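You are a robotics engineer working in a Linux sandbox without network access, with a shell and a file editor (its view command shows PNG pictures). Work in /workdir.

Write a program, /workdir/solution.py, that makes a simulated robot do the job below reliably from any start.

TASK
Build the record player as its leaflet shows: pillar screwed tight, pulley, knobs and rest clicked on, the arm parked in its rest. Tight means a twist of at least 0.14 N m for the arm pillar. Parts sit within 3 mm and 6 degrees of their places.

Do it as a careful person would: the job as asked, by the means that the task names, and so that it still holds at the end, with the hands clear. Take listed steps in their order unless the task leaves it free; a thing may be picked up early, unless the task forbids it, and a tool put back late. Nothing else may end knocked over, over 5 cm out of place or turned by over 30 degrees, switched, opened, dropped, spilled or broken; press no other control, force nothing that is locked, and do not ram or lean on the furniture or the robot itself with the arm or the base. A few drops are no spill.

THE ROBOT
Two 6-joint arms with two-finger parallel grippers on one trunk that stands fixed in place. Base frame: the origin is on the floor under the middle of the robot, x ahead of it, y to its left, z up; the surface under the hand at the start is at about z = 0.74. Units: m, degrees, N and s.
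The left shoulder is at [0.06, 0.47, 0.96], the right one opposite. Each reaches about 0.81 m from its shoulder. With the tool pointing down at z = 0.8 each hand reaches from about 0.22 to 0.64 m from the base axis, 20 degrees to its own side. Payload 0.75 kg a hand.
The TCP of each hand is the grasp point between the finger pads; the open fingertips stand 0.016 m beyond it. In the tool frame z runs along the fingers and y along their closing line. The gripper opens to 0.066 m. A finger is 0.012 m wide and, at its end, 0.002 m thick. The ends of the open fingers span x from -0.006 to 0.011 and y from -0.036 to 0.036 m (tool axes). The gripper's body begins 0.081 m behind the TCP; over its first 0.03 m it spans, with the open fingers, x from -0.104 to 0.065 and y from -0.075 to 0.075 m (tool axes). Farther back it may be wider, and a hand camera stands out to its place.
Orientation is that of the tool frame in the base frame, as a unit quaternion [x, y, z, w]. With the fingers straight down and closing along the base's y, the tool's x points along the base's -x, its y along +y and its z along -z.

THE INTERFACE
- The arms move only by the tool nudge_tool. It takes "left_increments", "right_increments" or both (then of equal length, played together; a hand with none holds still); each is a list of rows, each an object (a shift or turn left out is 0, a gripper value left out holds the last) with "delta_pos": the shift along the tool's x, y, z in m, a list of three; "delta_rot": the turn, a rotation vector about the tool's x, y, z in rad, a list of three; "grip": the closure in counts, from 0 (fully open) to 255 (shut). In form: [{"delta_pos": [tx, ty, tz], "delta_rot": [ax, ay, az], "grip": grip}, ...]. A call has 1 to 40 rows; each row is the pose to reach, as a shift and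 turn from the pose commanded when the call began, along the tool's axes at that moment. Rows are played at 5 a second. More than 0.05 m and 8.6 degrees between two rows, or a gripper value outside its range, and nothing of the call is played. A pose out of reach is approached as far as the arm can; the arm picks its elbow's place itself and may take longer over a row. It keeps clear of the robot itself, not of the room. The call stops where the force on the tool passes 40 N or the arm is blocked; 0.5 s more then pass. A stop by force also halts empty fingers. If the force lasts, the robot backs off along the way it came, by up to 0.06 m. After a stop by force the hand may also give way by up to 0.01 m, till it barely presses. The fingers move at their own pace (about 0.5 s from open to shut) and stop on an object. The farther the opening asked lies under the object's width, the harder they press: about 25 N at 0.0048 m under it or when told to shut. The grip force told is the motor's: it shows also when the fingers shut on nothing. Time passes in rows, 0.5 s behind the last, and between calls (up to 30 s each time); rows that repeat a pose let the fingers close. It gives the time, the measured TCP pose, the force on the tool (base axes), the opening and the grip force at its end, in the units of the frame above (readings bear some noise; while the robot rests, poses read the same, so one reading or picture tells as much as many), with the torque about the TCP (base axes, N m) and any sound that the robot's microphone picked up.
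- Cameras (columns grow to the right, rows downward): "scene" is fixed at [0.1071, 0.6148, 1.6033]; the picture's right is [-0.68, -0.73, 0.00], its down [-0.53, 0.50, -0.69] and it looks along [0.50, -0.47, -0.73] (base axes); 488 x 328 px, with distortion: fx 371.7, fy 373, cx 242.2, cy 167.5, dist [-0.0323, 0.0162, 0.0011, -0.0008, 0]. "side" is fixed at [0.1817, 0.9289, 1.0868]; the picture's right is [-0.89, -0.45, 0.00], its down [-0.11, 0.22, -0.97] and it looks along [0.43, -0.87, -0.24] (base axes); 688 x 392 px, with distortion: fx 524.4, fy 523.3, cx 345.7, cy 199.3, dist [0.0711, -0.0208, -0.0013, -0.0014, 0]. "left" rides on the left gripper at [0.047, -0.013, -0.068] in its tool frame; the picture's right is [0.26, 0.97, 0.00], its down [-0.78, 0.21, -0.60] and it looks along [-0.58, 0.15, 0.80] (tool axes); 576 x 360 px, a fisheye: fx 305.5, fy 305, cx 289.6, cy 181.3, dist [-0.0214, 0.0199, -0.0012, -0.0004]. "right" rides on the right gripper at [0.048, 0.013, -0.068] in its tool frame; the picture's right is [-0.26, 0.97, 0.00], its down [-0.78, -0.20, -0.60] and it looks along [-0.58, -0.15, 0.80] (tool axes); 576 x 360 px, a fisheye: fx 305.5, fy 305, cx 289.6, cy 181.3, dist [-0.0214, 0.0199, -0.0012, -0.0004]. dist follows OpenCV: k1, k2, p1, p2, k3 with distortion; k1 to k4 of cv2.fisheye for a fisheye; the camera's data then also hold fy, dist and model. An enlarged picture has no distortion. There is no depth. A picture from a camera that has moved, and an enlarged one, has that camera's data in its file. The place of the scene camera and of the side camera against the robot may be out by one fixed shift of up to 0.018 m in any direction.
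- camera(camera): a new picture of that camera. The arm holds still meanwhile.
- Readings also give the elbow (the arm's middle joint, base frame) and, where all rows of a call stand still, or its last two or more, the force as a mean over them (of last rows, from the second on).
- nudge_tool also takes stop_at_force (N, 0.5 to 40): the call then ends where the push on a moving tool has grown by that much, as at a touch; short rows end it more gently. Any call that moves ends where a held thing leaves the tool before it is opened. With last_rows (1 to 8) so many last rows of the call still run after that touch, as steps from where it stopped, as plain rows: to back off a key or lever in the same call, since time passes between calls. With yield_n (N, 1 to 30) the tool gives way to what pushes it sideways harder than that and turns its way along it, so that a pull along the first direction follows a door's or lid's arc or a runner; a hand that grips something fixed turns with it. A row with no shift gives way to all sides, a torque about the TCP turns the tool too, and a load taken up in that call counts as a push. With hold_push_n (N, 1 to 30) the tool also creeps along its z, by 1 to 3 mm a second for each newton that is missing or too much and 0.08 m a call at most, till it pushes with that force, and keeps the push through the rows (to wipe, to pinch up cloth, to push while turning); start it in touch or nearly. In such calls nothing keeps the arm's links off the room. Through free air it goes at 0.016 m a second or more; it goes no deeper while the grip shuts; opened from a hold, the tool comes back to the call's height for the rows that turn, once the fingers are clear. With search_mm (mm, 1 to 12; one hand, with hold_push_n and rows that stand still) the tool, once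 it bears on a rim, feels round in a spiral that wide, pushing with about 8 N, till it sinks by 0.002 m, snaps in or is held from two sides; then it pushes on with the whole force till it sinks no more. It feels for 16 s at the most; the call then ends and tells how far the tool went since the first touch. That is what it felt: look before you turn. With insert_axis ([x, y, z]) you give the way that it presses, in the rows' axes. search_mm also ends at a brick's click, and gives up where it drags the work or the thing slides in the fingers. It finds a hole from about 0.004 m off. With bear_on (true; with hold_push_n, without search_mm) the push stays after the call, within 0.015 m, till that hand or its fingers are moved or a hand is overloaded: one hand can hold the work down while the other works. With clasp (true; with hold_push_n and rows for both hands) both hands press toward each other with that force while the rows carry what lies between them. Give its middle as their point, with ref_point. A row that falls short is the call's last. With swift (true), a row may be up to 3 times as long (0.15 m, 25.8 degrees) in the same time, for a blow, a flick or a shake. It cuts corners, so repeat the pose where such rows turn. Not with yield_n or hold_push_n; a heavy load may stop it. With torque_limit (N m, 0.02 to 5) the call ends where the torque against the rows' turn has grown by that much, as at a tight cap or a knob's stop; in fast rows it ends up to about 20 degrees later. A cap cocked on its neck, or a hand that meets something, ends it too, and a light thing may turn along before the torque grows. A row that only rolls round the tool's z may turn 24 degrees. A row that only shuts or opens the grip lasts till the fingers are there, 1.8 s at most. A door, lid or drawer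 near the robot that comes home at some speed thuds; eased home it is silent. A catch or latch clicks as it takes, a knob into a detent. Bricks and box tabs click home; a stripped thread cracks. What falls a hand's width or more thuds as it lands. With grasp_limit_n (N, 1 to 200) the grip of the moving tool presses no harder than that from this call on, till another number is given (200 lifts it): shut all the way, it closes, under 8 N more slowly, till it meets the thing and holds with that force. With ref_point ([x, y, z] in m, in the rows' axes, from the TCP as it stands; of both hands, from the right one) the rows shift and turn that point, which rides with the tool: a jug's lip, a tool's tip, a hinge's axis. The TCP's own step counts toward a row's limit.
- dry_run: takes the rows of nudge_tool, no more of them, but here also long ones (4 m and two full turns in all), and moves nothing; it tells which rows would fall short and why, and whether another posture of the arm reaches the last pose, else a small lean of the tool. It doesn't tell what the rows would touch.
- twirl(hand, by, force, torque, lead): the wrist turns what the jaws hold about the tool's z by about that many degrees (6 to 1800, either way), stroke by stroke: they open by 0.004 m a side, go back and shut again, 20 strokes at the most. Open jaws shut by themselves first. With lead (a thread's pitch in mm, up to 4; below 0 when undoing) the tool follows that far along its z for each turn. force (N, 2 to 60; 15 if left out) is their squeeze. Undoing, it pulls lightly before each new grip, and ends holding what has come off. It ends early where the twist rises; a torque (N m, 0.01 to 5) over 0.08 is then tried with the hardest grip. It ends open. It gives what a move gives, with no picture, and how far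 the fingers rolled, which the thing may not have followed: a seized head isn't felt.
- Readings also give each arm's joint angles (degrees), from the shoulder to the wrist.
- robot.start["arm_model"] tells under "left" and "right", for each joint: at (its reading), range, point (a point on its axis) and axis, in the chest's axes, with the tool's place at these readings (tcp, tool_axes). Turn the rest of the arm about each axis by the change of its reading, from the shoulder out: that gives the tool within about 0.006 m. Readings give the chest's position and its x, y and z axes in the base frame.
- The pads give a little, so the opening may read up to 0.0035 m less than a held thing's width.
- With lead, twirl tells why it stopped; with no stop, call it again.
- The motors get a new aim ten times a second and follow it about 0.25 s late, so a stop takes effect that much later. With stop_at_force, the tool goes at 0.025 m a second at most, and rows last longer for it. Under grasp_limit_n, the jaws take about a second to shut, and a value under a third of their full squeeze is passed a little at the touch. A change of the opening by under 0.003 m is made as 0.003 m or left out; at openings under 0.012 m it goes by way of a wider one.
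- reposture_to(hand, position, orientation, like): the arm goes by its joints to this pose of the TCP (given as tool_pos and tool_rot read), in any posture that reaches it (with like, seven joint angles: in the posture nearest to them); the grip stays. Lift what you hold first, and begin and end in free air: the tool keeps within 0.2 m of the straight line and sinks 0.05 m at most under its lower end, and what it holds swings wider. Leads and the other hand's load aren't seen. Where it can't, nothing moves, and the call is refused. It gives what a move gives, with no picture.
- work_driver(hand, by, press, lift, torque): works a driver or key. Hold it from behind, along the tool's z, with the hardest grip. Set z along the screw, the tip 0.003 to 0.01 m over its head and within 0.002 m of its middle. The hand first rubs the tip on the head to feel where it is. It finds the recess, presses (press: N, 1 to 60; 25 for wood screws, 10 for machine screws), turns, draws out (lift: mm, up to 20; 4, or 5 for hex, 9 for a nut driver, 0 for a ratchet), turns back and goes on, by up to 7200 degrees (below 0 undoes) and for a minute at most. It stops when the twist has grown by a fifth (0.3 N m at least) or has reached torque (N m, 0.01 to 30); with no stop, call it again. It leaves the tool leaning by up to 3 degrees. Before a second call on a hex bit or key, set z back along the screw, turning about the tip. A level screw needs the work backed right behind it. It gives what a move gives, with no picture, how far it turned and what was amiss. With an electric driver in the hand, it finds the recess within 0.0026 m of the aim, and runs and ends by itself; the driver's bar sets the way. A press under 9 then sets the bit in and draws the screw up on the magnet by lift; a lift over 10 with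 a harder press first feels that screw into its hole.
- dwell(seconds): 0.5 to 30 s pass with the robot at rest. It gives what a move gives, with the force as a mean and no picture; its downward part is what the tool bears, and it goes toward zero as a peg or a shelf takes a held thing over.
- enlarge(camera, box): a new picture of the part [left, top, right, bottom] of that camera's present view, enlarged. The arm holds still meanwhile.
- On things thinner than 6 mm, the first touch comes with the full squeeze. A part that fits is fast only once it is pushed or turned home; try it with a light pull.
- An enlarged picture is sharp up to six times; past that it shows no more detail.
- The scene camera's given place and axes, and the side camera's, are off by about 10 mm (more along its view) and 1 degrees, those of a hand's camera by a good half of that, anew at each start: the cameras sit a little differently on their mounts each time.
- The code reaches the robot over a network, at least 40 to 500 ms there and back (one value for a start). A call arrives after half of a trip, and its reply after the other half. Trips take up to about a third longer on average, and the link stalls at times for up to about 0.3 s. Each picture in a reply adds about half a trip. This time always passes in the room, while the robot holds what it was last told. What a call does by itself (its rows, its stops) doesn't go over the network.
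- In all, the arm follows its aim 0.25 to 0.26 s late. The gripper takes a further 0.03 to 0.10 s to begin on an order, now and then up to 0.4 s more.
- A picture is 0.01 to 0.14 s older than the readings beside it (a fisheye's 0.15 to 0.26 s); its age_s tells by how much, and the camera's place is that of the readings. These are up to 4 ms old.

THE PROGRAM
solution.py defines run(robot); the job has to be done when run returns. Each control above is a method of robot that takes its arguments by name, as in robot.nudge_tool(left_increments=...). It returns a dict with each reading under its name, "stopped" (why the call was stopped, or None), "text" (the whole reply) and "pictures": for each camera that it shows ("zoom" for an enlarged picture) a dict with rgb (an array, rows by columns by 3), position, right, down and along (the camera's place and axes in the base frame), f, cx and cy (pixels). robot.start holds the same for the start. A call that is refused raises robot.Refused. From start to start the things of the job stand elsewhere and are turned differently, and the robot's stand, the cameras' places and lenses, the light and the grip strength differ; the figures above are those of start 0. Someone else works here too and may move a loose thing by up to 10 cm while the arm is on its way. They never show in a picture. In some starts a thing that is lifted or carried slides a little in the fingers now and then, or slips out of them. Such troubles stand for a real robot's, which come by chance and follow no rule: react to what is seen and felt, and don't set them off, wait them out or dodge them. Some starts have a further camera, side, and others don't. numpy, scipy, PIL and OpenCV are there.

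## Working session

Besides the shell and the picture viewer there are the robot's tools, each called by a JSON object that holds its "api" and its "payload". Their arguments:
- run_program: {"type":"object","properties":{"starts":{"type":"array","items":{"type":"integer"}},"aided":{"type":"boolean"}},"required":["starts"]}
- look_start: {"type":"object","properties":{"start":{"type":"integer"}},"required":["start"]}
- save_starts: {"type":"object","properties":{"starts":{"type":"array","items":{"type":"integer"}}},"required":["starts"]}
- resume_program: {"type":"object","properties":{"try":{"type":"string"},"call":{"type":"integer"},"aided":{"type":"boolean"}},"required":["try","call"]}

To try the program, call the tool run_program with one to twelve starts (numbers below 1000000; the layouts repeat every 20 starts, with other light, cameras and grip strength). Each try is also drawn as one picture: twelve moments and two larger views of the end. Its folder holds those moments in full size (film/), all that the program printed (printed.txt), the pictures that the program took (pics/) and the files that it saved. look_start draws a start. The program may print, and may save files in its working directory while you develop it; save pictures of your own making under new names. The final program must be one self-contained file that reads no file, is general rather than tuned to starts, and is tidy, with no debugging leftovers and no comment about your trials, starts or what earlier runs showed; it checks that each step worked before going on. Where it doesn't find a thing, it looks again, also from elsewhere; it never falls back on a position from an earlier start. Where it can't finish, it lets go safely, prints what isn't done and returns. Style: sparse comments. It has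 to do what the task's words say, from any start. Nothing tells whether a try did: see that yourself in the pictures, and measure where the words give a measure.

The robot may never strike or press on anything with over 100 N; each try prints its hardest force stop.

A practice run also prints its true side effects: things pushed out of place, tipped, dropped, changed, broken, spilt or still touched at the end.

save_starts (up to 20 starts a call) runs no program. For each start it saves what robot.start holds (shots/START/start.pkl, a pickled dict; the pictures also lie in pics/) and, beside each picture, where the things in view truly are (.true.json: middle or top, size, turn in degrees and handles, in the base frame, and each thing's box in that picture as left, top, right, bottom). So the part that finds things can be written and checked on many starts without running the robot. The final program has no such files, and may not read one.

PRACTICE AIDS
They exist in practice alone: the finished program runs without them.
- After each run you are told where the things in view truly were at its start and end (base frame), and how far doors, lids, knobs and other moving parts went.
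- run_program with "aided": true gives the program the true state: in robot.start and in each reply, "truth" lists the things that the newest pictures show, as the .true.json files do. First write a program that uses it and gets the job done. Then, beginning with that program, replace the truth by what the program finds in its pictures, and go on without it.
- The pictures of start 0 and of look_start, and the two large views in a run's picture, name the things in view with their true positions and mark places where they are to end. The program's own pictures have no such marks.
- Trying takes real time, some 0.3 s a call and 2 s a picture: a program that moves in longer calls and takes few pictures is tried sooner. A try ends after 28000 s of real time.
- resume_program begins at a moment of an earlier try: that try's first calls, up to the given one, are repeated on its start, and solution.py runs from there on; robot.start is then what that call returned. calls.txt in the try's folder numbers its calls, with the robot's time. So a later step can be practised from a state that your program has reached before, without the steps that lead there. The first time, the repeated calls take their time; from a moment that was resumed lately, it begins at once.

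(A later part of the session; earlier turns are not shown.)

```bash
cd /workdir; cat dev/dv.py dev/plm.py dev/kcal.py dev/base0.py; cat tab.py; python3 tab.py
```

```text
import glob,pickle,json,time,sys,os
for f in sorted(glob.glob('/workdir/src/[a-c]_*.py')): exec(compile(open(f).read(),f,'exec'))
np.set_printoptions(precision=3,suppress=True,linewidth=170)
def shots(run):
    S=pickle.load(open(f'/workdir/runs/{run}/shots.pkl','rb'))
    for s in S:
        s['v']=View(s['p']); h=s['h']; r=s['r']
        if h in('left','right'): s['tool']=frame(Rotation.from_quat(r[h+'_tool_rot']).as_matrix(),r[h+'_tool_pos'])
    return S
def loadview(png):
    p=json.load(open(png[:-4]+'.json')); p['rgb']=cv2.imread(png)[:,:,::-1].copy(); return View(p)
def draw(view,items,scale=1,text=None):
    im=cv2.resize(view.rgb,None,fx=scale,fy=scale,interpolation=cv2.INTER_CUBIC) if scale!=1 else view.rgb.copy()
    im=np.ascontiguousarray(im)
    for (shape,pose),col in zip(items,[(255,0,255),(0,255,255),(255,255,0),(0,0,255)]*9):
        k,P,uv,n=visible_edges(view,shape,pose)
        for u in (uv+0.5)*scale-0.5: cv2.circle(im,tuple(int(x) for x in np.round(u*8)),8,col,-1,cv2.LINE_AA,3)
    if text: cv2.putText(im,text,(4,16),0,0.5,(255,255,0),1,cv2.LINE_AA)
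    return im
def sheet(ims,cols=3,scale=1,out='/workdir/pics/m.png'):
    if scale!=1: ims=[cv2.resize(i,None,fx=scale,fy=scale,interpolation=cv2.INTER_AREA) for i in ims]
    h=max(i.shape[0] for i in ims);w=max(i.shape[1] for i in ims);rows=(len(ims)+cols-1)//cols
    M=np.zeros((rows*h,cols*w,3),np.uint8)
    for k,i in enumerate(ims): M[k//cols*h:k//cols*h+i.shape[0],k%cols*w:k%cols*w+i.shape[1]]=i if i.ndim==3 else i[...,None]
    cv2.imwrite(out,M[:,:,::-1])
def sfit(view,shape,pose,reaches=(40,28,20,14,9,6,4,3,2,2),sig=(0.02,0.1)):
    lam=np.diag([1/sig[0]**2]*3+[1/sig[1]**2]*3)
    for reach in reaches:
        part=[]
        for v in group(view):
            k,P,uv,n=visible_edges(v,shape,pose)
            if len(k): part.append((*find_edges(v,uv,n,reach),edge_jacobian(v,pose,P,uv,n)))
        if not part: return pose,0
        d,w,J=[np.concatenate(x) for x in zip(*part)]; x=np.zeros(6)
        for _ in range(5):
            r=d-J@x; W=w/(1+(r/(reach*0.35))**2)**2/(reach*0.35)**2
            x=np.linalg.solve(J.T@(J*W[:,None])+lam,J.T@(W*d))
        pose=step(pose,x)
    return pose,float(np.mean(w*np.exp(-(d-J@x)**2/2)))
def group(v): return v if isinstance(v,(list,tuple)) else [v]
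def bundle(build,par,free,views,poses,reaches=(6,4,3,3,2,2,2),sig=0.7):
    """joint fit of shape parameters and one pose for each view"""
    par=dict(par); poses=list(poses)
    for reach in reaches:
        shape=build(par); alt=[build({**par,k:par[k]+1e-3}) for k in free]; rows=[]
        for g,M in zip(views,poses):
            part=[]
            for v in group(g):
                k,P,uv,n=visible_edges(v,shape,M)
                if not len(k): continue
                d,w=find_edges(v,uv,n,reach); J=edge_jacobian(v,M,P,uv,n)
                eye=apply(inv(M),v.pose[:3,3])
                Js=np.stack([(J[:,:3]*(a.edges(eye)[0][k]-P)).sum(1)/1e-3 for a in alt],1)
                part.append((J,Js,d,w))
            rows.append([np.concatenate(x) for x in zip(*part)])
        xs=[np.zeros(6) for _ in views]; y=np.zeros(len(free))
        for _ in range(4):
            H=np.eye(len(free))/sig**2; g=np.zeros(len(free)); keep=[]
            for (J,Js,d,w),x in zip(rows,xs):
                r=d-J@x-Js@y; W=w/(1+(r/(reach*0.4))**2)**2/(reach*0.4)**2
                A=inv(J.T@(J*W[:,None])+np.diag([1/0.01**2]*3+[1/0.05**2]*3)); B=J.T@(Js*W[:,None]); a=J.T@(W*d)
                H+=Js.T@(Js*W[:,None])-B.T@A@B; g+=Js.T@(W*d)-B.T@A@a; keep.append((A,B,a))
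            y=np.linalg.solve(H,g); xs=[A@(a-B@y) for A,B,a in keep]
        for k,dy in zip(free,y): par[k]+=dy
        poses=[step(M,x) for M,x in zip(poses,xs)]
    sd=np.sqrt(np.diag(inv(H)))
    print(' '.join(f'{k}={par[k]:.2f}({s:.2f})' for k,s in zip(free,sd)))
    return par,poses

def msfit(view,shape,M0,n=12,sp=0.006,sr=2,seed=0,**kw):
    rng=np.random.default_rng(seed); best=(M0,-1)
    for i in range(n):
        M=M0 if i==0 else step(M0,np.r_[rng.normal(size=3)*sp,np.radians(rng.normal(size=3)*sr)])
        r=sfit(view,shape,M,**kw)
        if r[1]>best[1]: best=r
    return best
from dv import *
PP=dict(px=124,py=94,mx=-72,my=21.5,mr=2,mh=14,mcr=5,mch=2,ix=-72,iy=48,ir=3,ih=19,icr=6,ich=2,bx=-40,by=5,br=8.5,bh=19,bi=4.3,bo=7,bd=3,bg=4,
  ax=-107,ay=-77,cx=32,cy=-77,kr=3,kh=10,kc=1,sx=82,sy=56,sr=4,sh=10,sc=1.3,gx=82,gy=-22,gw=2.7,gh=8)
def plinth(p,pitch=0.9):
    s=Shape(pitch); g=lambda a,b: frame(None,(p[a],p[b],0))
    s.block((-p['px'],p['px']),(-p['py'],p['py']),(-35,0),'cream',edges=False)
    s.outline([(-p['px'],-p['py'],0),(p['px'],-p['py'],0),(p['px'],p['py'],0),(-p['px'],p['py'],0)],pitch=2.71)
    def pin(at,r,z0,h,c,base=False): s.lathe([(r,z0),(r,h-c),(r-c,h)],'steel',at,rings=(0,1,2) if base else (1,2))
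    s.lathe([(p['mcr'],0),(p['mcr'],p['mch'])],'black',g('mx','my')); pin(g('mx','my'),p['mr'],p['mch'],p['mh'],0.7)
    s.lathe([(p['icr'],0),(p['icr'],p['ich'])],'steel',g('ix','iy')); pin(g('ix','iy'),p['ir'],p['ich'],p['ih'],p['kc'])
    s.lathe([(p['br'],0),(p['br'],p['bg']),(p['br'],p['bh'])],'brass',g('bx','by')); s.ring(p['bo'],p['bh'],g('bx','by'))
    pin(g('ax','ay'),p['kr'],0,p['kh'],p['kc']); pin(g('cx','cy'),p['kr'],0,p['kh'],p['kc']); pin(g('sx','sy'),p['sr'],0,p['sh'],p['sc'],True)
    s.block((-p['gw'],p['gw']),(-p['gw'],p['gw']),(0,p['gh']),'steel',g('gx','gy'))
    return s
from dv import *
import base0 as B
from scipy.optimize import least_squares
def mount0(h):
    s=1 if h=='left' else -1
    return None
def calib(h,R,src='cam',verbose=True):
    """R: list of (shot, plinth pose in told frame) -> function shot->true camera pose, plinth pose"""
    mo=np.array([inv(s['tool'])@s['v'].told for s,M in R]); m0=frame(Rotation.from_matrix(mo[:,:3,:3]).mean().as_matrix(),mo[:,:3,3].mean(0))
    def q_of(s):
        if src=='cam': return B.ik(h,s['v'].told@inv(m0))
        if src=='tool': return B.ik(h,frame((s['v'].told@inv(m0))[:3,:3],s['tool'][:3,3]))
        if src=='both': M=s['v'].told@inv(m0); return B.ik(h,frame(M[:3,:3],(M[:3,3]+s['tool'][:3,3])/2))
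        return np.array(s['r'][h+'_joint angles'])[[0,1,3,4,5,6]]*([-1,1,1,-1,1,-1] if h=='left' else 1)
    Q=[q_of(s) for s,M in R]
    def resid(x,full=False):
        P=step(R[0][1],x[:6]); o=[]
        for (s,M),q in zip(R,Q):
            cam=step(B.fk(h,q+x[6:12])@m0,x[12:18])
            D=inv(inv(s['v'].told)@M)@(inv(cam)@P); o.append(np.r_[D[:3,3]*1000,np.degrees(rotvec(D[:3,:3]))*4])
        if full: return np.array(o)/[1,1,1,4,4,4]
        return np.r_[np.concatenate(o)/0.3,x[6:12]/np.array([0.5,0.5,0.5,2,2,2]),x[12:15]/0.004,x[15:18]/0.01]
    x=least_squares(resid,np.zeros(18)).x; P=step(R[0][1],x[:6])
    if verbose: print(h,src,'rms',np.sqrt((resid(x,True)**2).mean(0)),'P',P[:3,3]*1000,np.degrees(rotvec(P[:3,:3])),'\n       dq',x[6:12],'mount',x[12:15]*1000,np.degrees(x[15:18]))
    return (lambda s: step(B.fk(h,q_of(s)+x[6:12])@m0,x[12:18])),P,step(m0,x[12:18]),x
import numpy as np, cv2, pickle, json, time
from scipy.spatial.transform import Rotation as Ro
np.set_printoptions(precision=4,suppress=True,linewidth=160)
def rv(w): return Ro.from_rotvec(w).as_matrix()
def logR(R): return Ro.from_matrix(R).as_rotvec()
def unit(v): v=np.asarray(v,float); return v/np.linalg.norm(v)
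def Rz(a): return rv([0,0,np.radians(a)])
def Ry(a): return rv([0,np.radians(a),0])
def Rx(a): return rv([np.radians(a),0,0])
def T(R=np.eye(3),p=(0,0,0)):
    M=np.eye(4);M[:3,:3]=R;M[:3,3]=p;return M
inv=np.linalg.inv
DOWN=np.diag([-1.,1,-1])
SH={'left':np.array([0.06,0.47,0.96]),'right':np.array([0.06,-0.47,0.96])}
L1,L2,L3,A0=0.30594,0.3,0.2,11.31
def ik(h,M):
    w=M[:3,3]-L3*M[:3,2]-SH[h]
    az=np.degrees(np.arctan2(w[1],w[0])); r=np.hypot(w[0],w[1]); d=np.hypot(r,w[2])
    if d>L1+L2-1e-4 or d<0.05: return None
    a=np.degrees(np.arctan2(r,w[2]))
    up=a-np.degrees(np.arccos((L1*L1+d*d-L2*L2)/(2*L1*d)))
    fo=a+np.degrees(np.arccos((L2*L2+d*d-L1*L1)/(2*L2*d)))
    Q=(Rz(az)@Ry(fo)).T@M[:3,:3]
    e=Ro.from_matrix(Q).as_euler('ZYZ',degrees=True)
    return np.array([az,up-A0,fo-up+A0,e[0],e[1],e[2]])
def fk(h,q):
    A=Rz(q[0]); p=SH[h]+A@Ry(q[1]+A0)@[0,0,L1]
    B=A@Ry(q[1]+q[2]); p=p+B@[0,0,L2]
    R=B@Rz(q[3])@Ry(q[4])@Rz(q[5])
    return T(R,p+R@[0,0,L3])
def ok(h,M,m=2):
    q=ik(h,M)
    return q is not None and q[1]<70-m and q[2]>14 and 12<q[4]<126-m and abs(q[5])<170 and abs(q[3])<170
def toolR(yaw,tilt=0,az=None):
    R=Rz(yaw)@DOWN
    az=yaw if az is None else az
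    return Rz(az)@Ry(-tilt)@Rz(-az)@R
class Cam:
    def __init__(s,p):
        s.rgb=p.get('rgb'); R=np.array([p['right'],p['down'],p['along']],float).T
        u,_,v=np.linalg.svd(R); s.M=T(u@v,p['position'])
        s.fx=p['f'];s.fy=p.get('fy',p['f']);s.c=np.array([p['cx'],p['cy']]);s.model=p.get('model');s.dist=np.array(p.get('dist',[0]*5),float)
    def pix(s,X):
        X=np.asarray(X,float); x=X[...,:2]
        if s.model=='fisheye':
            r=np.linalg.norm(x,axis=-1,keepdims=True)+1e-12; t=np.arctan2(r,X[...,2:]);k=s.dist;t2=t*t
            x=x/r*t*(1+t2*(k[0]+t2*(k[1]+t2*(k[2]+t2*k[3]))))
        else:
            x=x/X[...,2:]
            if s.model=='radial':
                k=s.dist;r2=(x*x).sum(-1,keepdims=True);a,b=x[...,:1],x[...,1:]
                x=x*(1+r2*(k[0]+r2*(k[1]+r2*k[4])))+np.concatenate([2*k[2]*a*b+k[3]*(r2+2*a*a),k[2]*(r2+2*b*b)+2*k[3]*a*b],-1)
        return x*[s.fx,s.fy]+s.c
    def proj(s,P): return s.pix((np.asarray(P)-s.M[:3,3])@s.M[:3,:3])
def loadcam(png):
    p=json.load(open(png[:-4]+'.json')); p['rgb']=cv2.imread(png)[:,:,::-1].copy(); return Cam(p)
class Bot:
    def __init__(s,robot):
        s.robot=robot; s.r=robot.start; s.cmd={h:s.pose(h) for h in SH}; s.shots=[]
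        s.cam={}; s.mount={}
        for h in SH:
            if h in s.r['pictures']:
                s.cam[h]=Cam(s.r['pictures'][h]); s.mount[h]=inv(s.pose(h))@s.cam[h].M
    def pose(s,h): return T(Ro.from_quat(s.r[h+'_tool_rot']).as_matrix(),s.r[h+'_tool_pos'])
    def rows(s,h,Ms,grip=None):
        C=s.cmd[h];out=[]
        for M in Ms:
            D=inv(C)@M; x=dict(delta_pos=D[:3,3].tolist(),delta_rot=logR(D[:3,:3]).tolist())
            if grip is not None: x['grip']=int(grip)
            out.append(x)
        return out
    def line(s,A,B,v=0.035,w=7.5):
        d=B[:3,3]-A[:3,3]; r=logR(A[:3,:3].T@B[:3,:3])
        n=int(max(1,np.ceil(np.linalg.norm(d)/v),np.ceil(np.degrees(np.linalg.norm(r))/w)))
        return [T(A[:3,:3]@rv(r*i/n),A[:3,3]+d*i/n) for i in range(1,n+1)]
    def play(s,h,Ms,grip=None,**kw):
        for i in range(0,len(Ms),40):
            c=Ms[i:i+40]
            s.r=s.robot.nudge_tool(**{h+'_increments':s.rows(h,c,grip)},**kw); s.cmd[h]=c[-1]
            if s.r['stopped']: print('STOP',s.r['stopped']); s.cmd[h]=s.pose(h); break
        return s.r
    def go(s,h,M,grip=None,v=0.035,hold=1,**kw):
        return s.play(h,s.line(s.cmd[h],M,v)+[M]*hold,grip,**kw)
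    def shot(s,h,box=None,tag=''):
        if box is None: p=s.robot.camera(camera=h)['pictures'][h]
        else: p=s.robot.enlarge(camera=h,box=[int(round(b)) for b in box])['pictures']['zoom']
        s.shots.append(dict(h=h,p=p,r={k:v for k,v in s.r.items() if k not in('pictures',)},tag=tag,cmd={k:v.copy() for k,v in s.cmd.items()}))
        return Cam(p)
    def zoom(s,h,P,half,tag=''):
        c=s.cam[h]; X=(inv(s.pose(h)@s.mount[h])@np.r_[P,1])[:3]
        u=c.pix(X); k=max(48,c.fx*half/np.linalg.norm(X))
        b=[max(0,u[0]-k),max(0,u[1]-k),min(576,u[0]+k),min(360,u[1]+k)]
        return s.shot(h,b,tag)
    def save(s,name='shots.pkl'): pickle.dump(s.shots,open(name,'wb'))
def truth(robot):
    o={}
    for t in robot.start['truth']: o.setdefault(t['name'],[]).append(t)
    return o
if __name__=='__main__':
    s=pickle.load(open('/workdir/shots/0/start.pkl','rb'))
    for h in SH:
        M=T(Ro.from_quat(s[h+'_tool_rot']).as_matrix(),s[h+'_tool_pos']); print(ik(h,M),s[h+'_joint angles'],fk(h,ik(h,M))-M)
    for i in range(20):
        s=pickle.load(open(f'/workdir/shots/{i}/start.pkl','rb'))
        print(i,s['chest position'],s['arm_model']['left']['point'][1],s['left_tool_pos'],s['right_tool_pos'],s['left_tool_rot'],s['right_tool_rot'])
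        for h in SH:
            M=T(Ro.from_quat(s[h+'_tool_rot']).as_matrix(),s[h+'_tool_pos']); c=Cam(s['pictures'][h]); m=inv(M)@c.M
            print('    ',h,m[:3,3],m[:3,2],m[:3,0],c.model,c.rgb.shape,c.fx,c.c)
def jpath(h,A,B,v=0.045,w=8.0):
    a,b=ik(h,A),ik(h,B)
    for n in range(1,200):
        Ms=[fk(h,a+(b-a)*i/n) for i in range(n+1)]
        if all(np.linalg.norm(x[:3,3]-y[:3,3])<v and np.degrees(np.linalg.norm(logR(x[:3,:3].T@y[:3,:3])))<w for x,y in zip(Ms,Ms[1:])): return Ms[1:]
def travel(b,h,M,zs=0.87,hold=3,grip=None):
    A=b.cmd[h].copy(); A[2,3]=max(A[2,3],zs); B=M.copy(); B[2,3]=max(B[2,3],zs)
    return b.play(h,b.line(b.cmd[h],A)+jpath(h,A,B)+b.line(B,M)+[M]*hold,grip)
import json,glob,pickle
from collections import defaultdict
D=defaultdict(list)
for i in range(20):
    seen={}
    for f in glob.glob(f'shots/{i}/pics/*.true.json'):
        for t in json.load(open(f))['things']:
            seen[(t['name'],tuple(t['centre']))]=t
    for k,t in seen.items(): D[k[0]].append((i,t))
for n,l in D.items():
    print(n)
    for i,t in l: print('  ',i,t['centre'],t['size'] if i==0 else '',t['yaw'],t['tilt'],t['foot_top_z'],{k:v for k,v in t.items() if k not in('name','centre','size','yaw','tilt','foot_top_z','box')} or '')
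player plinth
   0 [0.576, 0.053, 0.779] [0.25, 0.19, 0.059] -174.0 0 [0.75, 0.809] 
   1 [0.499, -0.08, 0.779]  177.0 0 [0.75, 0.809] 
   2 [0.571, -0.079, 0.779]  -178.0 0 [0.75, 0.809] 
   3 [0.538, -0.033, 0.779]  -91.0 0 [0.75, 0.809] 
   4 [0.567, -0.065, 0.779]  -144.0 0 [0.75, 0.809] 
   5 [0.542, 0.032, 0.779]  20.0 0 [0.75, 0.809] 
   6 [0.411, 0.149, 0.777]  -4.0 1 [0.745, 0.81] 
   7 [0.544, -0.012, 0.779]  -164.0 0 [0.75, 0.809] 
   8 [0.449, -0.05, 0.777]  -2.0 1 [0.745, 0.81] 
   9 [0.433, 0.063, 0.778]  -4.0 1 [0.745, 0.81] 
   10 [0.483, 0.015, 0.779]  -91.0 0 [0.75, 0.809] 
   11 [0.5, 0.09, 0.779]  -90.0 0 [0.75, 0.809] 
   12 [0.672, -0.128, 0.777]  -5.0 1 [0.745, 0.81] 
   13 [0.566, -0.003, 0.779]  175.0 0 [0.75, 0.809] 
   14 [0.535, -0.057, 0.779]  -3.0 0 [0.75, 0.809] 
   15 [0.621, 0.075, 0.779]  -92.0 0 [0.75, 0.809] 
   16 [0.489, 0.072, 0.779]  -91.0 0 [0.75, 0.809] 
   17 [0.672, -0.141, 0.777]  1.0 1 [0.745, 0.81] 
   18 [0.505, -0.055, 0.779]  -91.0 0 [0.75, 0.809] 
   19 [0.454, -0.078, 0.778]  -177.0 1 [0.746, 0.81] 
idler wheel
   0 [0.507, 0.289, 0.755] [0.036, 0.035, 0.011] 61.0 0 [0.75, 0.761] 
   1 [0.42, 0.317, 0.755]  38.0 0 [0.75, 0.761] 
   2 [0.544, 0.146, 0.755]  113.0 0 [0.75, 0.761] 
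   3 [0.475, 0.151, 0.755]  -97.0 0 [0.75, 0.761] 
   4 [0.619, 0.359, 0.755]  7.0 0 [0.75, 0.761] 
   5 [0.469, 0.223, 0.755]  -169.0 0 [0.75, 0.761] 
   6 [0.43, 0.543, 0.755]  -5.0 0 [0.75, 0.761] 
   7 [0.394, 0.395, 0.755]  -154.0 0 [0.75, 0.761] 
   8 [0.42, 0.198, 0.755]  -72.0 0 [0.75, 0.761] 
   9 [0.562, 0.489, 0.755]  79.0 0 [0.75, 0.761] 
   10 [0.445, 0.408, 0.755]  88.0 0 [0.75, 0.761] 
   11 [0.364, 0.178, 0.753]  74.0 28 [0.738, 0.768] 
   12 [0.415, 0.375, 0.753]  46.0 28 [0.737, 0.77] 
   13 [0.46, 0.317, 0.755]  37.0 0 [0.75, 0.761] 
   14 [0.421, 0.153, 0.755]  122.0 0 [0.75, 0.761] 
   15 [0.423, 0.23, 0.755]  54.0 0 [0.75, 0.761] 
   16 [0.43, 0.446, 0.755]  119.0 0 [0.75, 0.761] 
   17 [0.422, 0.239, 0.755]  -137.0 0 [0.75, 0.761] 
   18 [0.389, 0.418, 0.755]  -159.0 0 [0.75, 0.761] 
   19 [0.585, 0.381, 0.755]  -152.0 0 [0.75, 0.761] 
turntable platter
   0 [0.64, 0.3, 0.77] [0.151, 0.151, 0.04] -90.0 0 [0.75, 0.79] 
   1 [0.588, 0.239, 0.77]  1.0 0 [0.75, 0.79] 
   2 [0.631, 0.294, 0.77]  -59.0 0 [0.75, 0.79] 
   3 [0.632, 0.225, 0.77]  -91.0 0 [0.75, 0.79] 
   4 [0.64, 0.2, 0.77]  -90.0 0 [0.75, 0.79] 
   5 [0.671, 0.278, 0.77]  -90.0 0 [0.75, 0.79] 
   6 [0.59, 0.4, 0.77]  -90.0 0 [0.75, 0.79] 
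   7 [0.572, 0.234, 0.77]  -73.0 0 [0.75, 0.79] 
   8 [0.616, 0.251, 0.77]  -37.0 0 [0.75, 0.79] 
   9 [0.605, 0.329, 0.77]  -89.0 0 [0.75, 0.79] 
   10 [0.576, 0.322, 0.77]  21.0 0 [0.75, 0.79] 
   11 [0.577, 0.392, 0.77]  -40.0 0 [0.75, 0.79] 
   12 [0.623, 0.193, 0.77]  -96.0 0 [0.75, 0.79] 
   13 [0.64, 0.25, 0.77]  -90.0 0 [0.75, 0.79] 
   14 [0.602, 0.268, 0.77]  -2.0 0 [0.75, 0.79] 
   15 [0.614, 0.32, 0.77]  -89.0 0 [0.75, 0.79] 
   16 [0.579, 0.391, 0.77]  144.0 0 [0.75, 0.79] 
   17 [0.619, 0.211, 0.77]  -93.0 0 [0.75, 0.79] 
   18 [0.586, 0.252, 0.77]  -90.0 0 [0.75, 0.79] 
   19 [0.59, 0.25, 0.77]  -90.0 0 [0.75, 0.79] 
tone arm
   0 [0.643, -0.248, 0.764] [0.022, 0.159, 0.031] 100.0 3 [0.745, 0.783] 
   1 [0.711, -0.241, 0.758]  71.0 90 [0.741, 0.775] 
   2 [0.68, -0.29, 0.759]  93.0 10 [0.73, 0.788] 
   3 [0.461, -0.357, 0.76]  89.0 9 [0.732, 0.787] 
   4 [0.641, -0.304, 0.758]  138.0 64 [0.735, 0.781] 
   5 [0.505, -0.34, 0.76]  88.0 9 [0.732, 0.787] 
   6 [0.693, 0.12, 0.756]  53.0 14 [0.722, 0.791] 
   7 [0.624, -0.284, 0.764]  -98.0 3 [0.745, 0.783] 
   8 [0.689, -0.2, 0.764]  -27.0 2 [0.747, 0.782] 
   9 [0.456, -0.296, 0.76]  158.0 9 [0.732, 0.787] 
   10 [0.599, -0.243, 0.764]  -68.0 3 [0.744, 0.783] 
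   11 [0.404, -0.148, 0.758]  155.0 90 [0.74, 0.775] 
   12 [0.603, -0.298, 0.76]  73.0 9 [0.732, 0.787] 
   13 [0.714, -0.265, 0.76]  -114.0 9 [0.732, 0.787] 
   14 [0.675, -0.409, 0.756]  25.0 14 [0.722, 0.791] 
   15 [0.582, -0.125, 0.76]  -67.0 9 [0.732, 0.787] 
   16 [0.475, -0.203, 0.766]  80.0 1 [0.749, 0.784] 
   17 [0.423, -0.144, 0.758]  -147.0 90 [0.741, 0.775] 
   18 [0.508, -0.301, 0.76]  166.0 9 [0.732, 0.787] 
   19 [0.676, -0.38, 0.756]  130.0 14 [0.722, 0.791] 
balance weight
   0 [0.615, -0.31, 0.762] [0.023, 0.023, 0.018] -90.0 90 [0.75, 0.773] 
   1 [0.604, -0.416, 0.762]  -89.0 90 [0.75, 0.773] 
   2 [0.615, -0.41, 0.762]  -90.0 90 [0.75, 0.773] 
   3 [0.597, -0.384, 0.762]  -91.0 90 [0.75, 0.773] 
   4 [0.615, -0.41, 0.762]  -90.0 90 [0.75, 0.773] 
   5 [0.643, -0.332, 0.762]  -90.0 90 [0.75, 0.773] 
   6 [0.565, -0.21, 0.762]  -90.0 90 [0.75, 0.773] 
   7 [0.565, -0.36, 0.762]  -90.0 90 [0.75, 0.773] 
   8 [0.605, -0.337, 0.762]  -90.0 90 [0.75, 0.773] 
   9 [0.588, -0.282, 0.762]  -89.0 90 [0.75, 0.773] 
   10 [0.545, -0.335, 0.762]  -91.0 90 [0.75, 0.773] 
   11 [0.565, -0.26, 0.762]  -90.0 90 [0.75, 0.773] 
   12 [0.539, -0.412, 0.762]  -96.0 90 [0.75, 0.773] 
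   13 [0.615, -0.36, 0.762]  -90.0 90 [0.75, 0.773] 
   14 [0.58, -0.345, 0.762]  -92.0 90 [0.75, 0.773] 
   15 [0.604, -0.291, 0.762]  -89.0 90 [0.75, 0.773] 
   16 [0.55, -0.279, 0.762]  -91.0 90 [0.75, 0.773] 
   17 [0.561, -0.397, 0.762]  -93.0 90 [0.75, 0.773] 
   18 [0.561, -0.358, 0.762]  -90.0 90 [0.75, 0.773] 
   19 [0.565, -0.36, 0.762]  -90.0 90 [0.75, 0.773] 
pickup head
   0 [0.421, -0.281, 0.759] [0.018, 0.032, 0.019] -164.0 0 [0.75, 0.769] 
   1 [0.431, -0.348, 0.759]  -112.0 0 [0.75, 0.769] 
   2 [0.557, -0.457, 0.759]  -93.0 0 [0.75, 0.769] 
   3 [0.697, -0.147, 0.759]  151.0 0 [0.75, 0.769] 
   4 [0.433, -0.331, 0.759]  116.0 0 [0.75, 0.769] 
   5 [0.626, -0.174, 0.759]  1.0 0 [0.75, 0.769] 
   6 [0.476, -0.273, 0.759]  71.0 0 [0.75, 0.769] 
   7 [0.647, -0.386, 0.759]  -83.0 0 [0.75, 0.769] 
   8 [0.442, -0.325, 0.759]  -126.0 0 [0.75, 0.769] 
   9 [0.453, -0.119, 0.759]  39.0 0 [0.75, 0.769] 
   10 [0.411, -0.214, 0.759]  -78.0 0 [0.75, 0.769] 
   11 [0.667, -0.079, 0.759]  36.0 0 [0.75, 0.769] 
   12 [0.413, -0.283, 0.759]  64.0 0 [0.75, 0.769] 
   13 [0.513, -0.245, 0.759]  71.0 0 [0.75, 0.769] 
   14 [0.513, -0.396, 0.759]  -86.0 0 [0.75, 0.769] 
   15 [0.413, -0.257, 0.759]  110.0 0 [0.75, 0.769] 
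   16 [0.469, -0.331, 0.759]  156.0 0 [0.75, 0.769] 
   17 [0.411, -0.273, 0.759]  71.0 0 [0.75, 0.769] 
   18 [0.524, -0.463, 0.756]  -1.0 90 [0.74, 0.772] 
   19 [0.468, -0.242, 0.759]  -87.0 0 [0.75, 0.769] 
motor pulley
   0 [0.452, 0.328, 0.757] [0.014, 0.014, 0.014] 115.0 0 [0.75, 0.764] 
   1 [0.478, 0.316, 0.757]  -178.0 0 [0.75, 0.764] 
   2 [0.511, -0.199, 0.757]  -170.0 0 [0.75, 0.764] 
   3 [0.62, 0.345, 0.757]  -109.0 0 [0.75, 0.764] 
   4 [0.445, 0.203, 0.757]  45.0 0 [0.75, 0.764] 
   5 [0.531, 0.416, 0.757]  -33.0 0 [0.75, 0.764] 
   6 [0.46, 0.438, 0.757]  -145.0 0 [0.75, 0.764] 
   7 [0.362, 0.079, 0.746]  -90.0 90 [0.737, 0.756] 
   8 [0.581, 0.083, 0.757]  31.0 0 [0.75, 0.764] 
   9 [0.475, 0.409, 0.757]  82.0 0 [0.75, 0.764] 
   10 [0.606, 0.085, 0.757]  34.0 0 [0.75, 0.764] 
   11 [0.631, 0.177, 0.757]  29.0 0 [0.75, 0.764] 
   12 [0.521, 0.336, 0.757]  74.0 0 [0.75, 0.764] 
   13 [0.547, 0.402, 0.757]  -143.0 0 [0.75, 0.764] 
   14 [0.425, 0.373, 0.757]  12.0 0 [0.75, 0.764] 
   15 [0.44, 0.439, 0.757]  -61.0 0 [0.75, 0.764] 
   16 [0.385, 0.267, 0.757]  -129.0 0 [0.75, 0.764] 
   17 [0.432, 0.147, 0.757]  -6.0 0 [0.75, 0.764] 
   18 [0.373, -0.077, 0.757]  96.0 0 [0.75, 0.764] 
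   19 [0.376, 0.17, 0.757]  -108.0 0 [0.75, 0.764] 
arm pillar
   0 [0.665, -0.347, 0.766] [0.027, 0.027, 0.032] 151.0 0 [0.75, 0.782] 
   1 [0.547, -0.366, 0.766]  118.0 0 [0.75, 0.782] 
   2 [0.38, -0.387, 0.752]  112.0 97 [0.733, 0.772] 
   3 [0.622, -0.278, 0.766]  129.0 0 [0.75, 0.782] 
   4 [0.493, -0.309, 0.766]  -81.0 0 [0.75, 0.782] 
   5 [0.498, -0.287, 0.766]  -21.0 0 [0.75, 0.782] 
   6 [0.59, -0.025, 0.766]  67.0 0 [0.75, 0.782] 
   7 [0.494, -0.305, 0.766]  123.0 0 [0.75, 0.782] 
   8 [0.567, -0.343, 0.766]  -86.0 0 [0.75, 0.782] 
   9 [0.684, -0.269, 0.766]  162.0 0 [0.75, 0.782] 
   10 [0.463, -0.333, 0.766]  68.0 0 [0.75, 0.782] 
   11 [0.651, 0.129, 0.766]  83.0 0 [0.75, 0.782] 
   12 [0.637, -0.407, 0.766]  -28.0 0 [0.75, 0.782] 
   13 [0.57, -0.249, 0.766]  31.0 0 [0.75, 0.782] 
   14 [0.701, -0.252, 0.766]  -103.0 0 [0.75, 0.782] 
   15 [0.555, -0.264, 0.766]  93.0 0 [0.75, 0.782] 
   16 [0.605, -0.093, 0.766]  39.0 0 [0.75, 0.782] 
   17 [0.509, 0.072, 0.766]  2.0 0 [0.75, 0.782] 
   18 [0.371, 0.055, 0.766]  -170.0 0 [0.75, 0.782] 
   19 [0.323, -0.23, 0.752]  106.0 97 [0.733, 0.772] 
arm rest
   0 [0.643, -0.398, 0.755] [0.014, 0.014, 0.046] -90.0 71 [0.74, 0.769] 
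   1 [0.658, -0.141, 0.757]  -170.0 90 [0.75, 0.764] 
   2 [0.436, -0.312, 0.757]  -105.0 90 [0.75, 0.764] 
   3 [0.582, -0.246, 0.757]  -21.0 90 [0.75, 0.764] 
   4 [0.41, -0.269, 0.754]  180.0 108 [0.74, 0.768] 
   5 [0.556, -0.304, 0.757]  117.0 90 [0.75, 0.764] 
   6 [0.631, -0.242, 0.757]  -142.0 90 [0.75, 0.764] 
   7 [0.385, -0.278, 0.757]  96.0 90 [0.75, 0.764] 
   8 [0.435, -0.289, 0.757]  -130.0 90 [0.75, 0.764] 
   9 [0.654, -0.17, 0.757]  139.0 90 [0.75, 0.764] 
   10 [0.368, -0.33, 0.757]  -71.0 90 [0.75, 0.764] 
   11 [0.378, -0.029, 0.757]  -176.0 90 [0.75, 0.764] 
   12 [0.581, -0.46, 0.757]  -41.0 90 [0.75, 0.764] 
   13 [0.442, -0.251, 0.757]  -134.0 90 [0.75, 0.764] 
   14 [0.687, -0.204, 0.757]  -137.0 90 [0.75, 0.764] 
   15 [0.629, -0.246, 0.757]  68.0 90 [0.75, 0.764] 
   16 [0.555, -0.079, 0.757]  -146.0 90 [0.75, 0.764] 
   17 [0.42, -0.072, 0.757]  -33.0 90 [0.75, 0.764] 
   18 [0.561, -0.458, 0.747]  -96.0 90 [0.74, 0.754] 
   19 [0.51, -0.235, 0.757]  86.0 90 [0.75, 0.764] 
control knob
   0 [0.462, 0.385, 0.758] [0.022, 0.022, 0.017] -155.0 0 [0.75, 0.767] 
   0 [0.503, 0.463, 0.758] [0.022, 0.022, 0.017] 14.0 0 [0.75, 0.767] 
   1 [0.415, 0.202, 0.758]  45.0 0 [0.75, 0.767] 
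   1 [0.585, 0.359, 0.758]  31.0 0 [0.75, 0.767] 
   2 [0.474, 0.264, 0.758]  -73.0 0 [0.75, 0.767] 
   2 [0.395, 0.063, 0.751]  -92.0 90 [0.737, 0.764] 
   3 [0.415, 0.064, 0.758]  -51.0 0 [0.75, 0.767] 
   3 [0.435, 0.369, 0.758]  -17.0 0 [0.75, 0.767] 
   4 [0.407, 0.305, 0.751]  92.0 90 [0.737, 0.764] 
   4 [0.441, 0.125, 0.758]  -101.0 0 [0.75, 0.767] 
   5 [0.474, 0.42, 0.758]  -147.0 0 [0.75, 0.767] 
   5 [0.54, 0.345, 0.758]  -14.0 0 [0.75, 0.767] 
   6 [0.59, 0.565, 0.758]  -125.0 0 [0.75, 0.767] 
   6 [0.36, 0.35, 0.751]  85.0 90 [0.737, 0.764] 
   7 [0.418, 0.282, 0.758]  18.0 0 [0.75, 0.767] 
   7 [0.358, 0.182, 0.753]  16.0 37 [0.737, 0.768] 
   8 [0.436, 0.4, 0.758]  145.0 0 [0.75, 0.767] 
   8 [0.504, 0.437, 0.758]  5.0 0 [0.75, 0.767] 
   9 [0.434, 0.455, 0.758]  116.0 0 [0.75, 0.767] 
   9 [0.486, 0.491, 0.758]  73.0 0 [0.75, 0.767] 
   10 [0.405, 0.351, 0.758]  163.0 0 [0.75, 0.767] 
   10 [0.444, 0.169, 0.758]  48.0 0 [0.75, 0.767] 
   11 [0.442, 0.349, 0.758]  118.0 0 [0.75, 0.767] 
   11 [0.391, 0.293, 0.758]  139.0 0 [0.75, 0.767] 
   12 [0.435, 0.173, 0.758]  -101.0 0 [0.75, 0.767] 
   12 [0.443, 0.299, 0.758]  179.0 0 [0.75, 0.767] 
   13 [0.424, 0.146, 0.758]  -52.0 0 [0.75, 0.767] 
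   13 [0.491, 0.431, 0.753]  -162.0 35 [0.738, 0.768] 
   14 [0.514, 0.406, 0.758]  -1.0 0 [0.75, 0.767] 
   14 [0.439, 0.246, 0.758]  -76.0 0 [0.75, 0.767] 
   15 [0.427, 0.281, 0.758]  169.0 0 [0.75, 0.767] 
   15 [0.602, 0.455, 0.758]  -50.0 0 [0.75, 0.767] 
   16 [0.363, 0.164, 0.758]  48.0 0 [0.75, 0.767] 
   16 [0.366, 0.336, 0.758]  13.0 0 [0.75, 0.767] 
   17 [0.419, 0.375, 0.758]  121.0 0 [0.75, 0.767] 
   17 [0.482, 0.266, 0.758]  44.0 0 [0.75, 0.767] 
   18 [0.386, 0.187, 0.758]  147.0 0 [0.75, 0.767] 
   18 [0.435, 0.141, 0.758]  -104.0 0 [0.75, 0.767] 
   19 [0.454, 0.408, 0.758]  -70.0 0 [0.75, 0.767] 
   19 [0.421, 0.291, 0.758]  59.0 0 [0.75, 0.767] 
green work board
   0 [0.585, 0.04, 0.754] [0.86, 0.33, 0.029] -90.0 0 [0.74, 0.769] 
   1 [0.566, -0.067, 0.754]  -89.0 0 [0.74, 0.769] 
   2 [0.585, -0.06, 0.754]  -90.0 0 [0.74, 0.769] 
   5 [0.615, 0.019, 0.754]  -90.0 0 [0.74, 0.769] 
   6 [0.535, 0.14, 0.754]  -90.0 0 [0.74, 0.769] 
   7 [0.535, -0.01, 0.754]  -90.0 0 [0.74, 0.769] 
   8 [0.577, 0.013, 0.754]  -90.0 0 [0.74, 0.769] 
   9 [0.553, 0.068, 0.754]  -89.0 0 [0.74, 0.769] 
   10 [0.518, 0.015, 0.754]  -91.0 0 [0.74, 0.769] 
   11 [0.535, 0.09, 0.754]  -90.0 0 [0.74, 0.769] 
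   12 [0.543, -0.061, 0.754]  -96.0 0 [0.74, 0.769] 
   13 [0.585, -0.01, 0.754]  -90.0 0 [0.74, 0.769] 
   14 [0.564, 0.006, 0.754]  -92.0 0 [0.74, 0.769] 
   15 [0.566, 0.058, 0.754]  -89.0 0 [0.74, 0.769] 
   16 [0.524, 0.071, 0.754]  -91.0 0 [0.74, 0.769] 
   17 [0.55, -0.046, 0.754]  -93.0 0 [0.74, 0.769] 
   18 [0.531, -0.008, 0.754]  -90.0 0 [0.74, 0.769] 
   19 [0.535, -0.01, 0.754]  -90.0 0 [0.74, 0.769] 
record player kit leaflet
   16 [0.803, 0.37, 0.873]  -90.0 0 [0.74, 1.005] 
```

```bash
cd /workdir; ls start0 start0/pics pics runs/002_start0 runs/002_start0/pics runs/003_start0/pics | head -100; cat solution.py
```

```text
pics:
leaf_m.png
m.png
m1.png
scenes.png

runs/002_start0:
calls.txt
film
film.png
pics
printed.txt
solution.py

runs/002_start0/pics:
000_left.json
000_left.png
000_right.json
000_right.png
000_scene.json
000_scene.png
000_side.json
000_side.png
001_zoom.json
001_zoom.png
002_zoom.json
002_zoom.png
003_zoom.json
003_zoom.png
004_zoom.json
004_zoom.png
005_zoom.json
005_zoom.png
006_zoom.json
006_zoom.png
007_zoom.json
007_zoom.png
008_zoom.json
008_zoom.png
009_zoom.json
009_zoom.png
010_zoom.json
010_zoom.png
011_zoom.json
011_zoom.png

runs/003_start0/pics:
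000_left.json
000_left.png
000_right.json
000_right.png
000_scene.json
000_scene.png
000_side.json
000_side.png
007_left.json
007_left.png
008_zoom.json
008_zoom.png
009_zoom.json
009_zoom.png
010_zoom.json
010_zoom.png
012_left.json
012_left.png
015_left.json
015_left.png

start0:
pics

start0/pics:
000_left.json
000_left.png
000_right.json
000_right.png
000_scene.json
000_scene.png
000_side.json
000_side.png
import sys; sys.path.insert(0,'/workdir/dev')
from base0 import *
def run(robot):
    b=Bot(robot); tr=truth(robot)
    pt=tr['player plinth'][0]; pl=T(Rz(pt['yaw']),np.array(pt['centre'])*[1,1,0]+[0,0,0.789]); key=round(pt['centre'][0],3)
    def lookpose(h,P,d,yaw,tilt):
        az=np.degrees(np.arctan2(*(P-SH[h])[1::-1])); R=toolR(az+yaw,tilt)
        m=b.mount[h]; ray=m[:3,:3]@unit([0,-0.25,1]); return T(R,P-R@(m[:3,3]+d*ray))
    WIDE=[120,0,450,300]
    if key==0.411:
        h='left'
        for n,xy in dict(motor=(-72,30),bear=(-40,5),k1=(-107,-77),k2=(32,-77),stud=(82,56),peg=(82,-22)).items():
            P=(pl@np.r_[np.array(xy)/1000,0.005,1])[:3]+[0.003,-0.008,0]
            for yaw,tilt in [(0,20),(75,30),(-75,30)]:
                M=lookpose(h,P,0.15,yaw,tilt)
                if not ok(h,M): print('skip',n,yaw); continue
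                travel(b,h,M); b.shot(h,WIDE,'wide'); b.zoom(h,P,0.025,n)
    elif key==0.433:
        rng=np.random.default_rng(1)
        for h in ('left','right'):
            n=0; home=b.cmd[h]
            o='right' if h=='left' else 'left'; s=1 if o=='left' else -1
            travel(b,o,T(toolR(0),[0.35,0.45*s,0.95]))
            while n<16:
                P=pl[:3,3]+np.r_[rng.uniform(-0.05,0.05,2),0]
                M=lookpose(h,P,rng.uniform(0.2,0.33),rng.uniform(-130,130),rng.uniform(-10,35))
                if not ok(h,M): continue
                n+=1; travel(b,h,M); b.shot(h,WIDE,'cal')
                if n%4==0:
                    for ax in range(3):
                        for sg in (1,-1):
                            N=M.copy(); N[ax,3]+=0.012*sg
                            b.play(h,[N,N,M,M,M]); b.shot(h,WIDE,'back%d%+d'%(ax,sg))
    elif key==0.449:
        for h in SH:
            s=1 if h=='left' else -1
            travel(b,h,T(toolR(0),[0.33,0.25*s,0.86]))
            for g in (0,80,160,220,255):
                b.play(h,[b.cmd[h]]*3,g); b.shot(h,[140,30,440,300],'fing'); b.shot(h,None,'fish')
        travel(b,'left',T(toolR(-90,70),[0.35,0.22,0.97]),grip=0)
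        for g in (0,200):
            for yaw in (0,90,180):
                travel(b,'right',T(toolR(yaw),[0.33,-0.12,0.9]),grip=g)
                b.zoom('left',np.array([0.33,-0.12,0.97]),0.16,'grip')
    else:
        h='left'
        for P in ([0.4,0.15,0.85],[0.35,0.4,0.85],[0.43,0.03,0.85]):
            M=T(toolR(-30),P); travel(b,h,M); q=ik(h,M)
            rng=np.random.default_rng(2)
            for mode in ('plain','dither1','dither2','dither3'):
                E=[];Q=[]
                for i in range(6):
                    N=M.copy(); N[:3,3]+=unit(rng.normal(size=3))*0.008
                    if not ok(h,N,0): N=M.copy(); N[:2,3]+=[-0.004,0.006]
                    rows=[N,N,M]
                    if mode=='plain': rows+=[M]*3
                    else:
                        amp={'dither1':[1,-0.8,0.62,-0.48,0.36,-0.26,0.18,-0.1,0],'dither2':[1,1,-0.7,-0.7,0.45,0.45,-0.3,-0.3,0.15,0],'dither3':[1,-0.7,0.45,-0.25,0]}[mode]
                        rows+=[fk(h,q+a*np.array([0.6,-0.6,0.8,1.0,1.0,1.0])) for a in amp]
                    b.play(h,rows); E.append((b.pose(h)[:3,3]-M[:3,3])*1000); Q.append(ik(h,b.pose(h))-q)
                print(P,mode,'mean',np.mean(E,0),'sd',np.std(E,0),'q',np.mean(Q,0),np.std(Q,0))
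            for i in range(4):
                b.r=robot.dwell(seconds=1); print('   dwell',(b.pose(h)[:3,3]-M[:3,3])*1000)
            for j in range(6):
                out=[]
                for sg in (1,-1):
                    d=np.zeros(6); d[j]=2.0*sg
                    if not ok(h,fk(h,q+d),0): continue
                    b.play(h,[fk(h,q+d)]*2+[fk(h,q+d*k) for k in (0.6,0.3,0.1,0,0,0)]); out.append((ik(h,b.pose(h))-q)[j]); out.append(b.r[h+'_force'])
                print('   joint',j,out)
    b.save()
```

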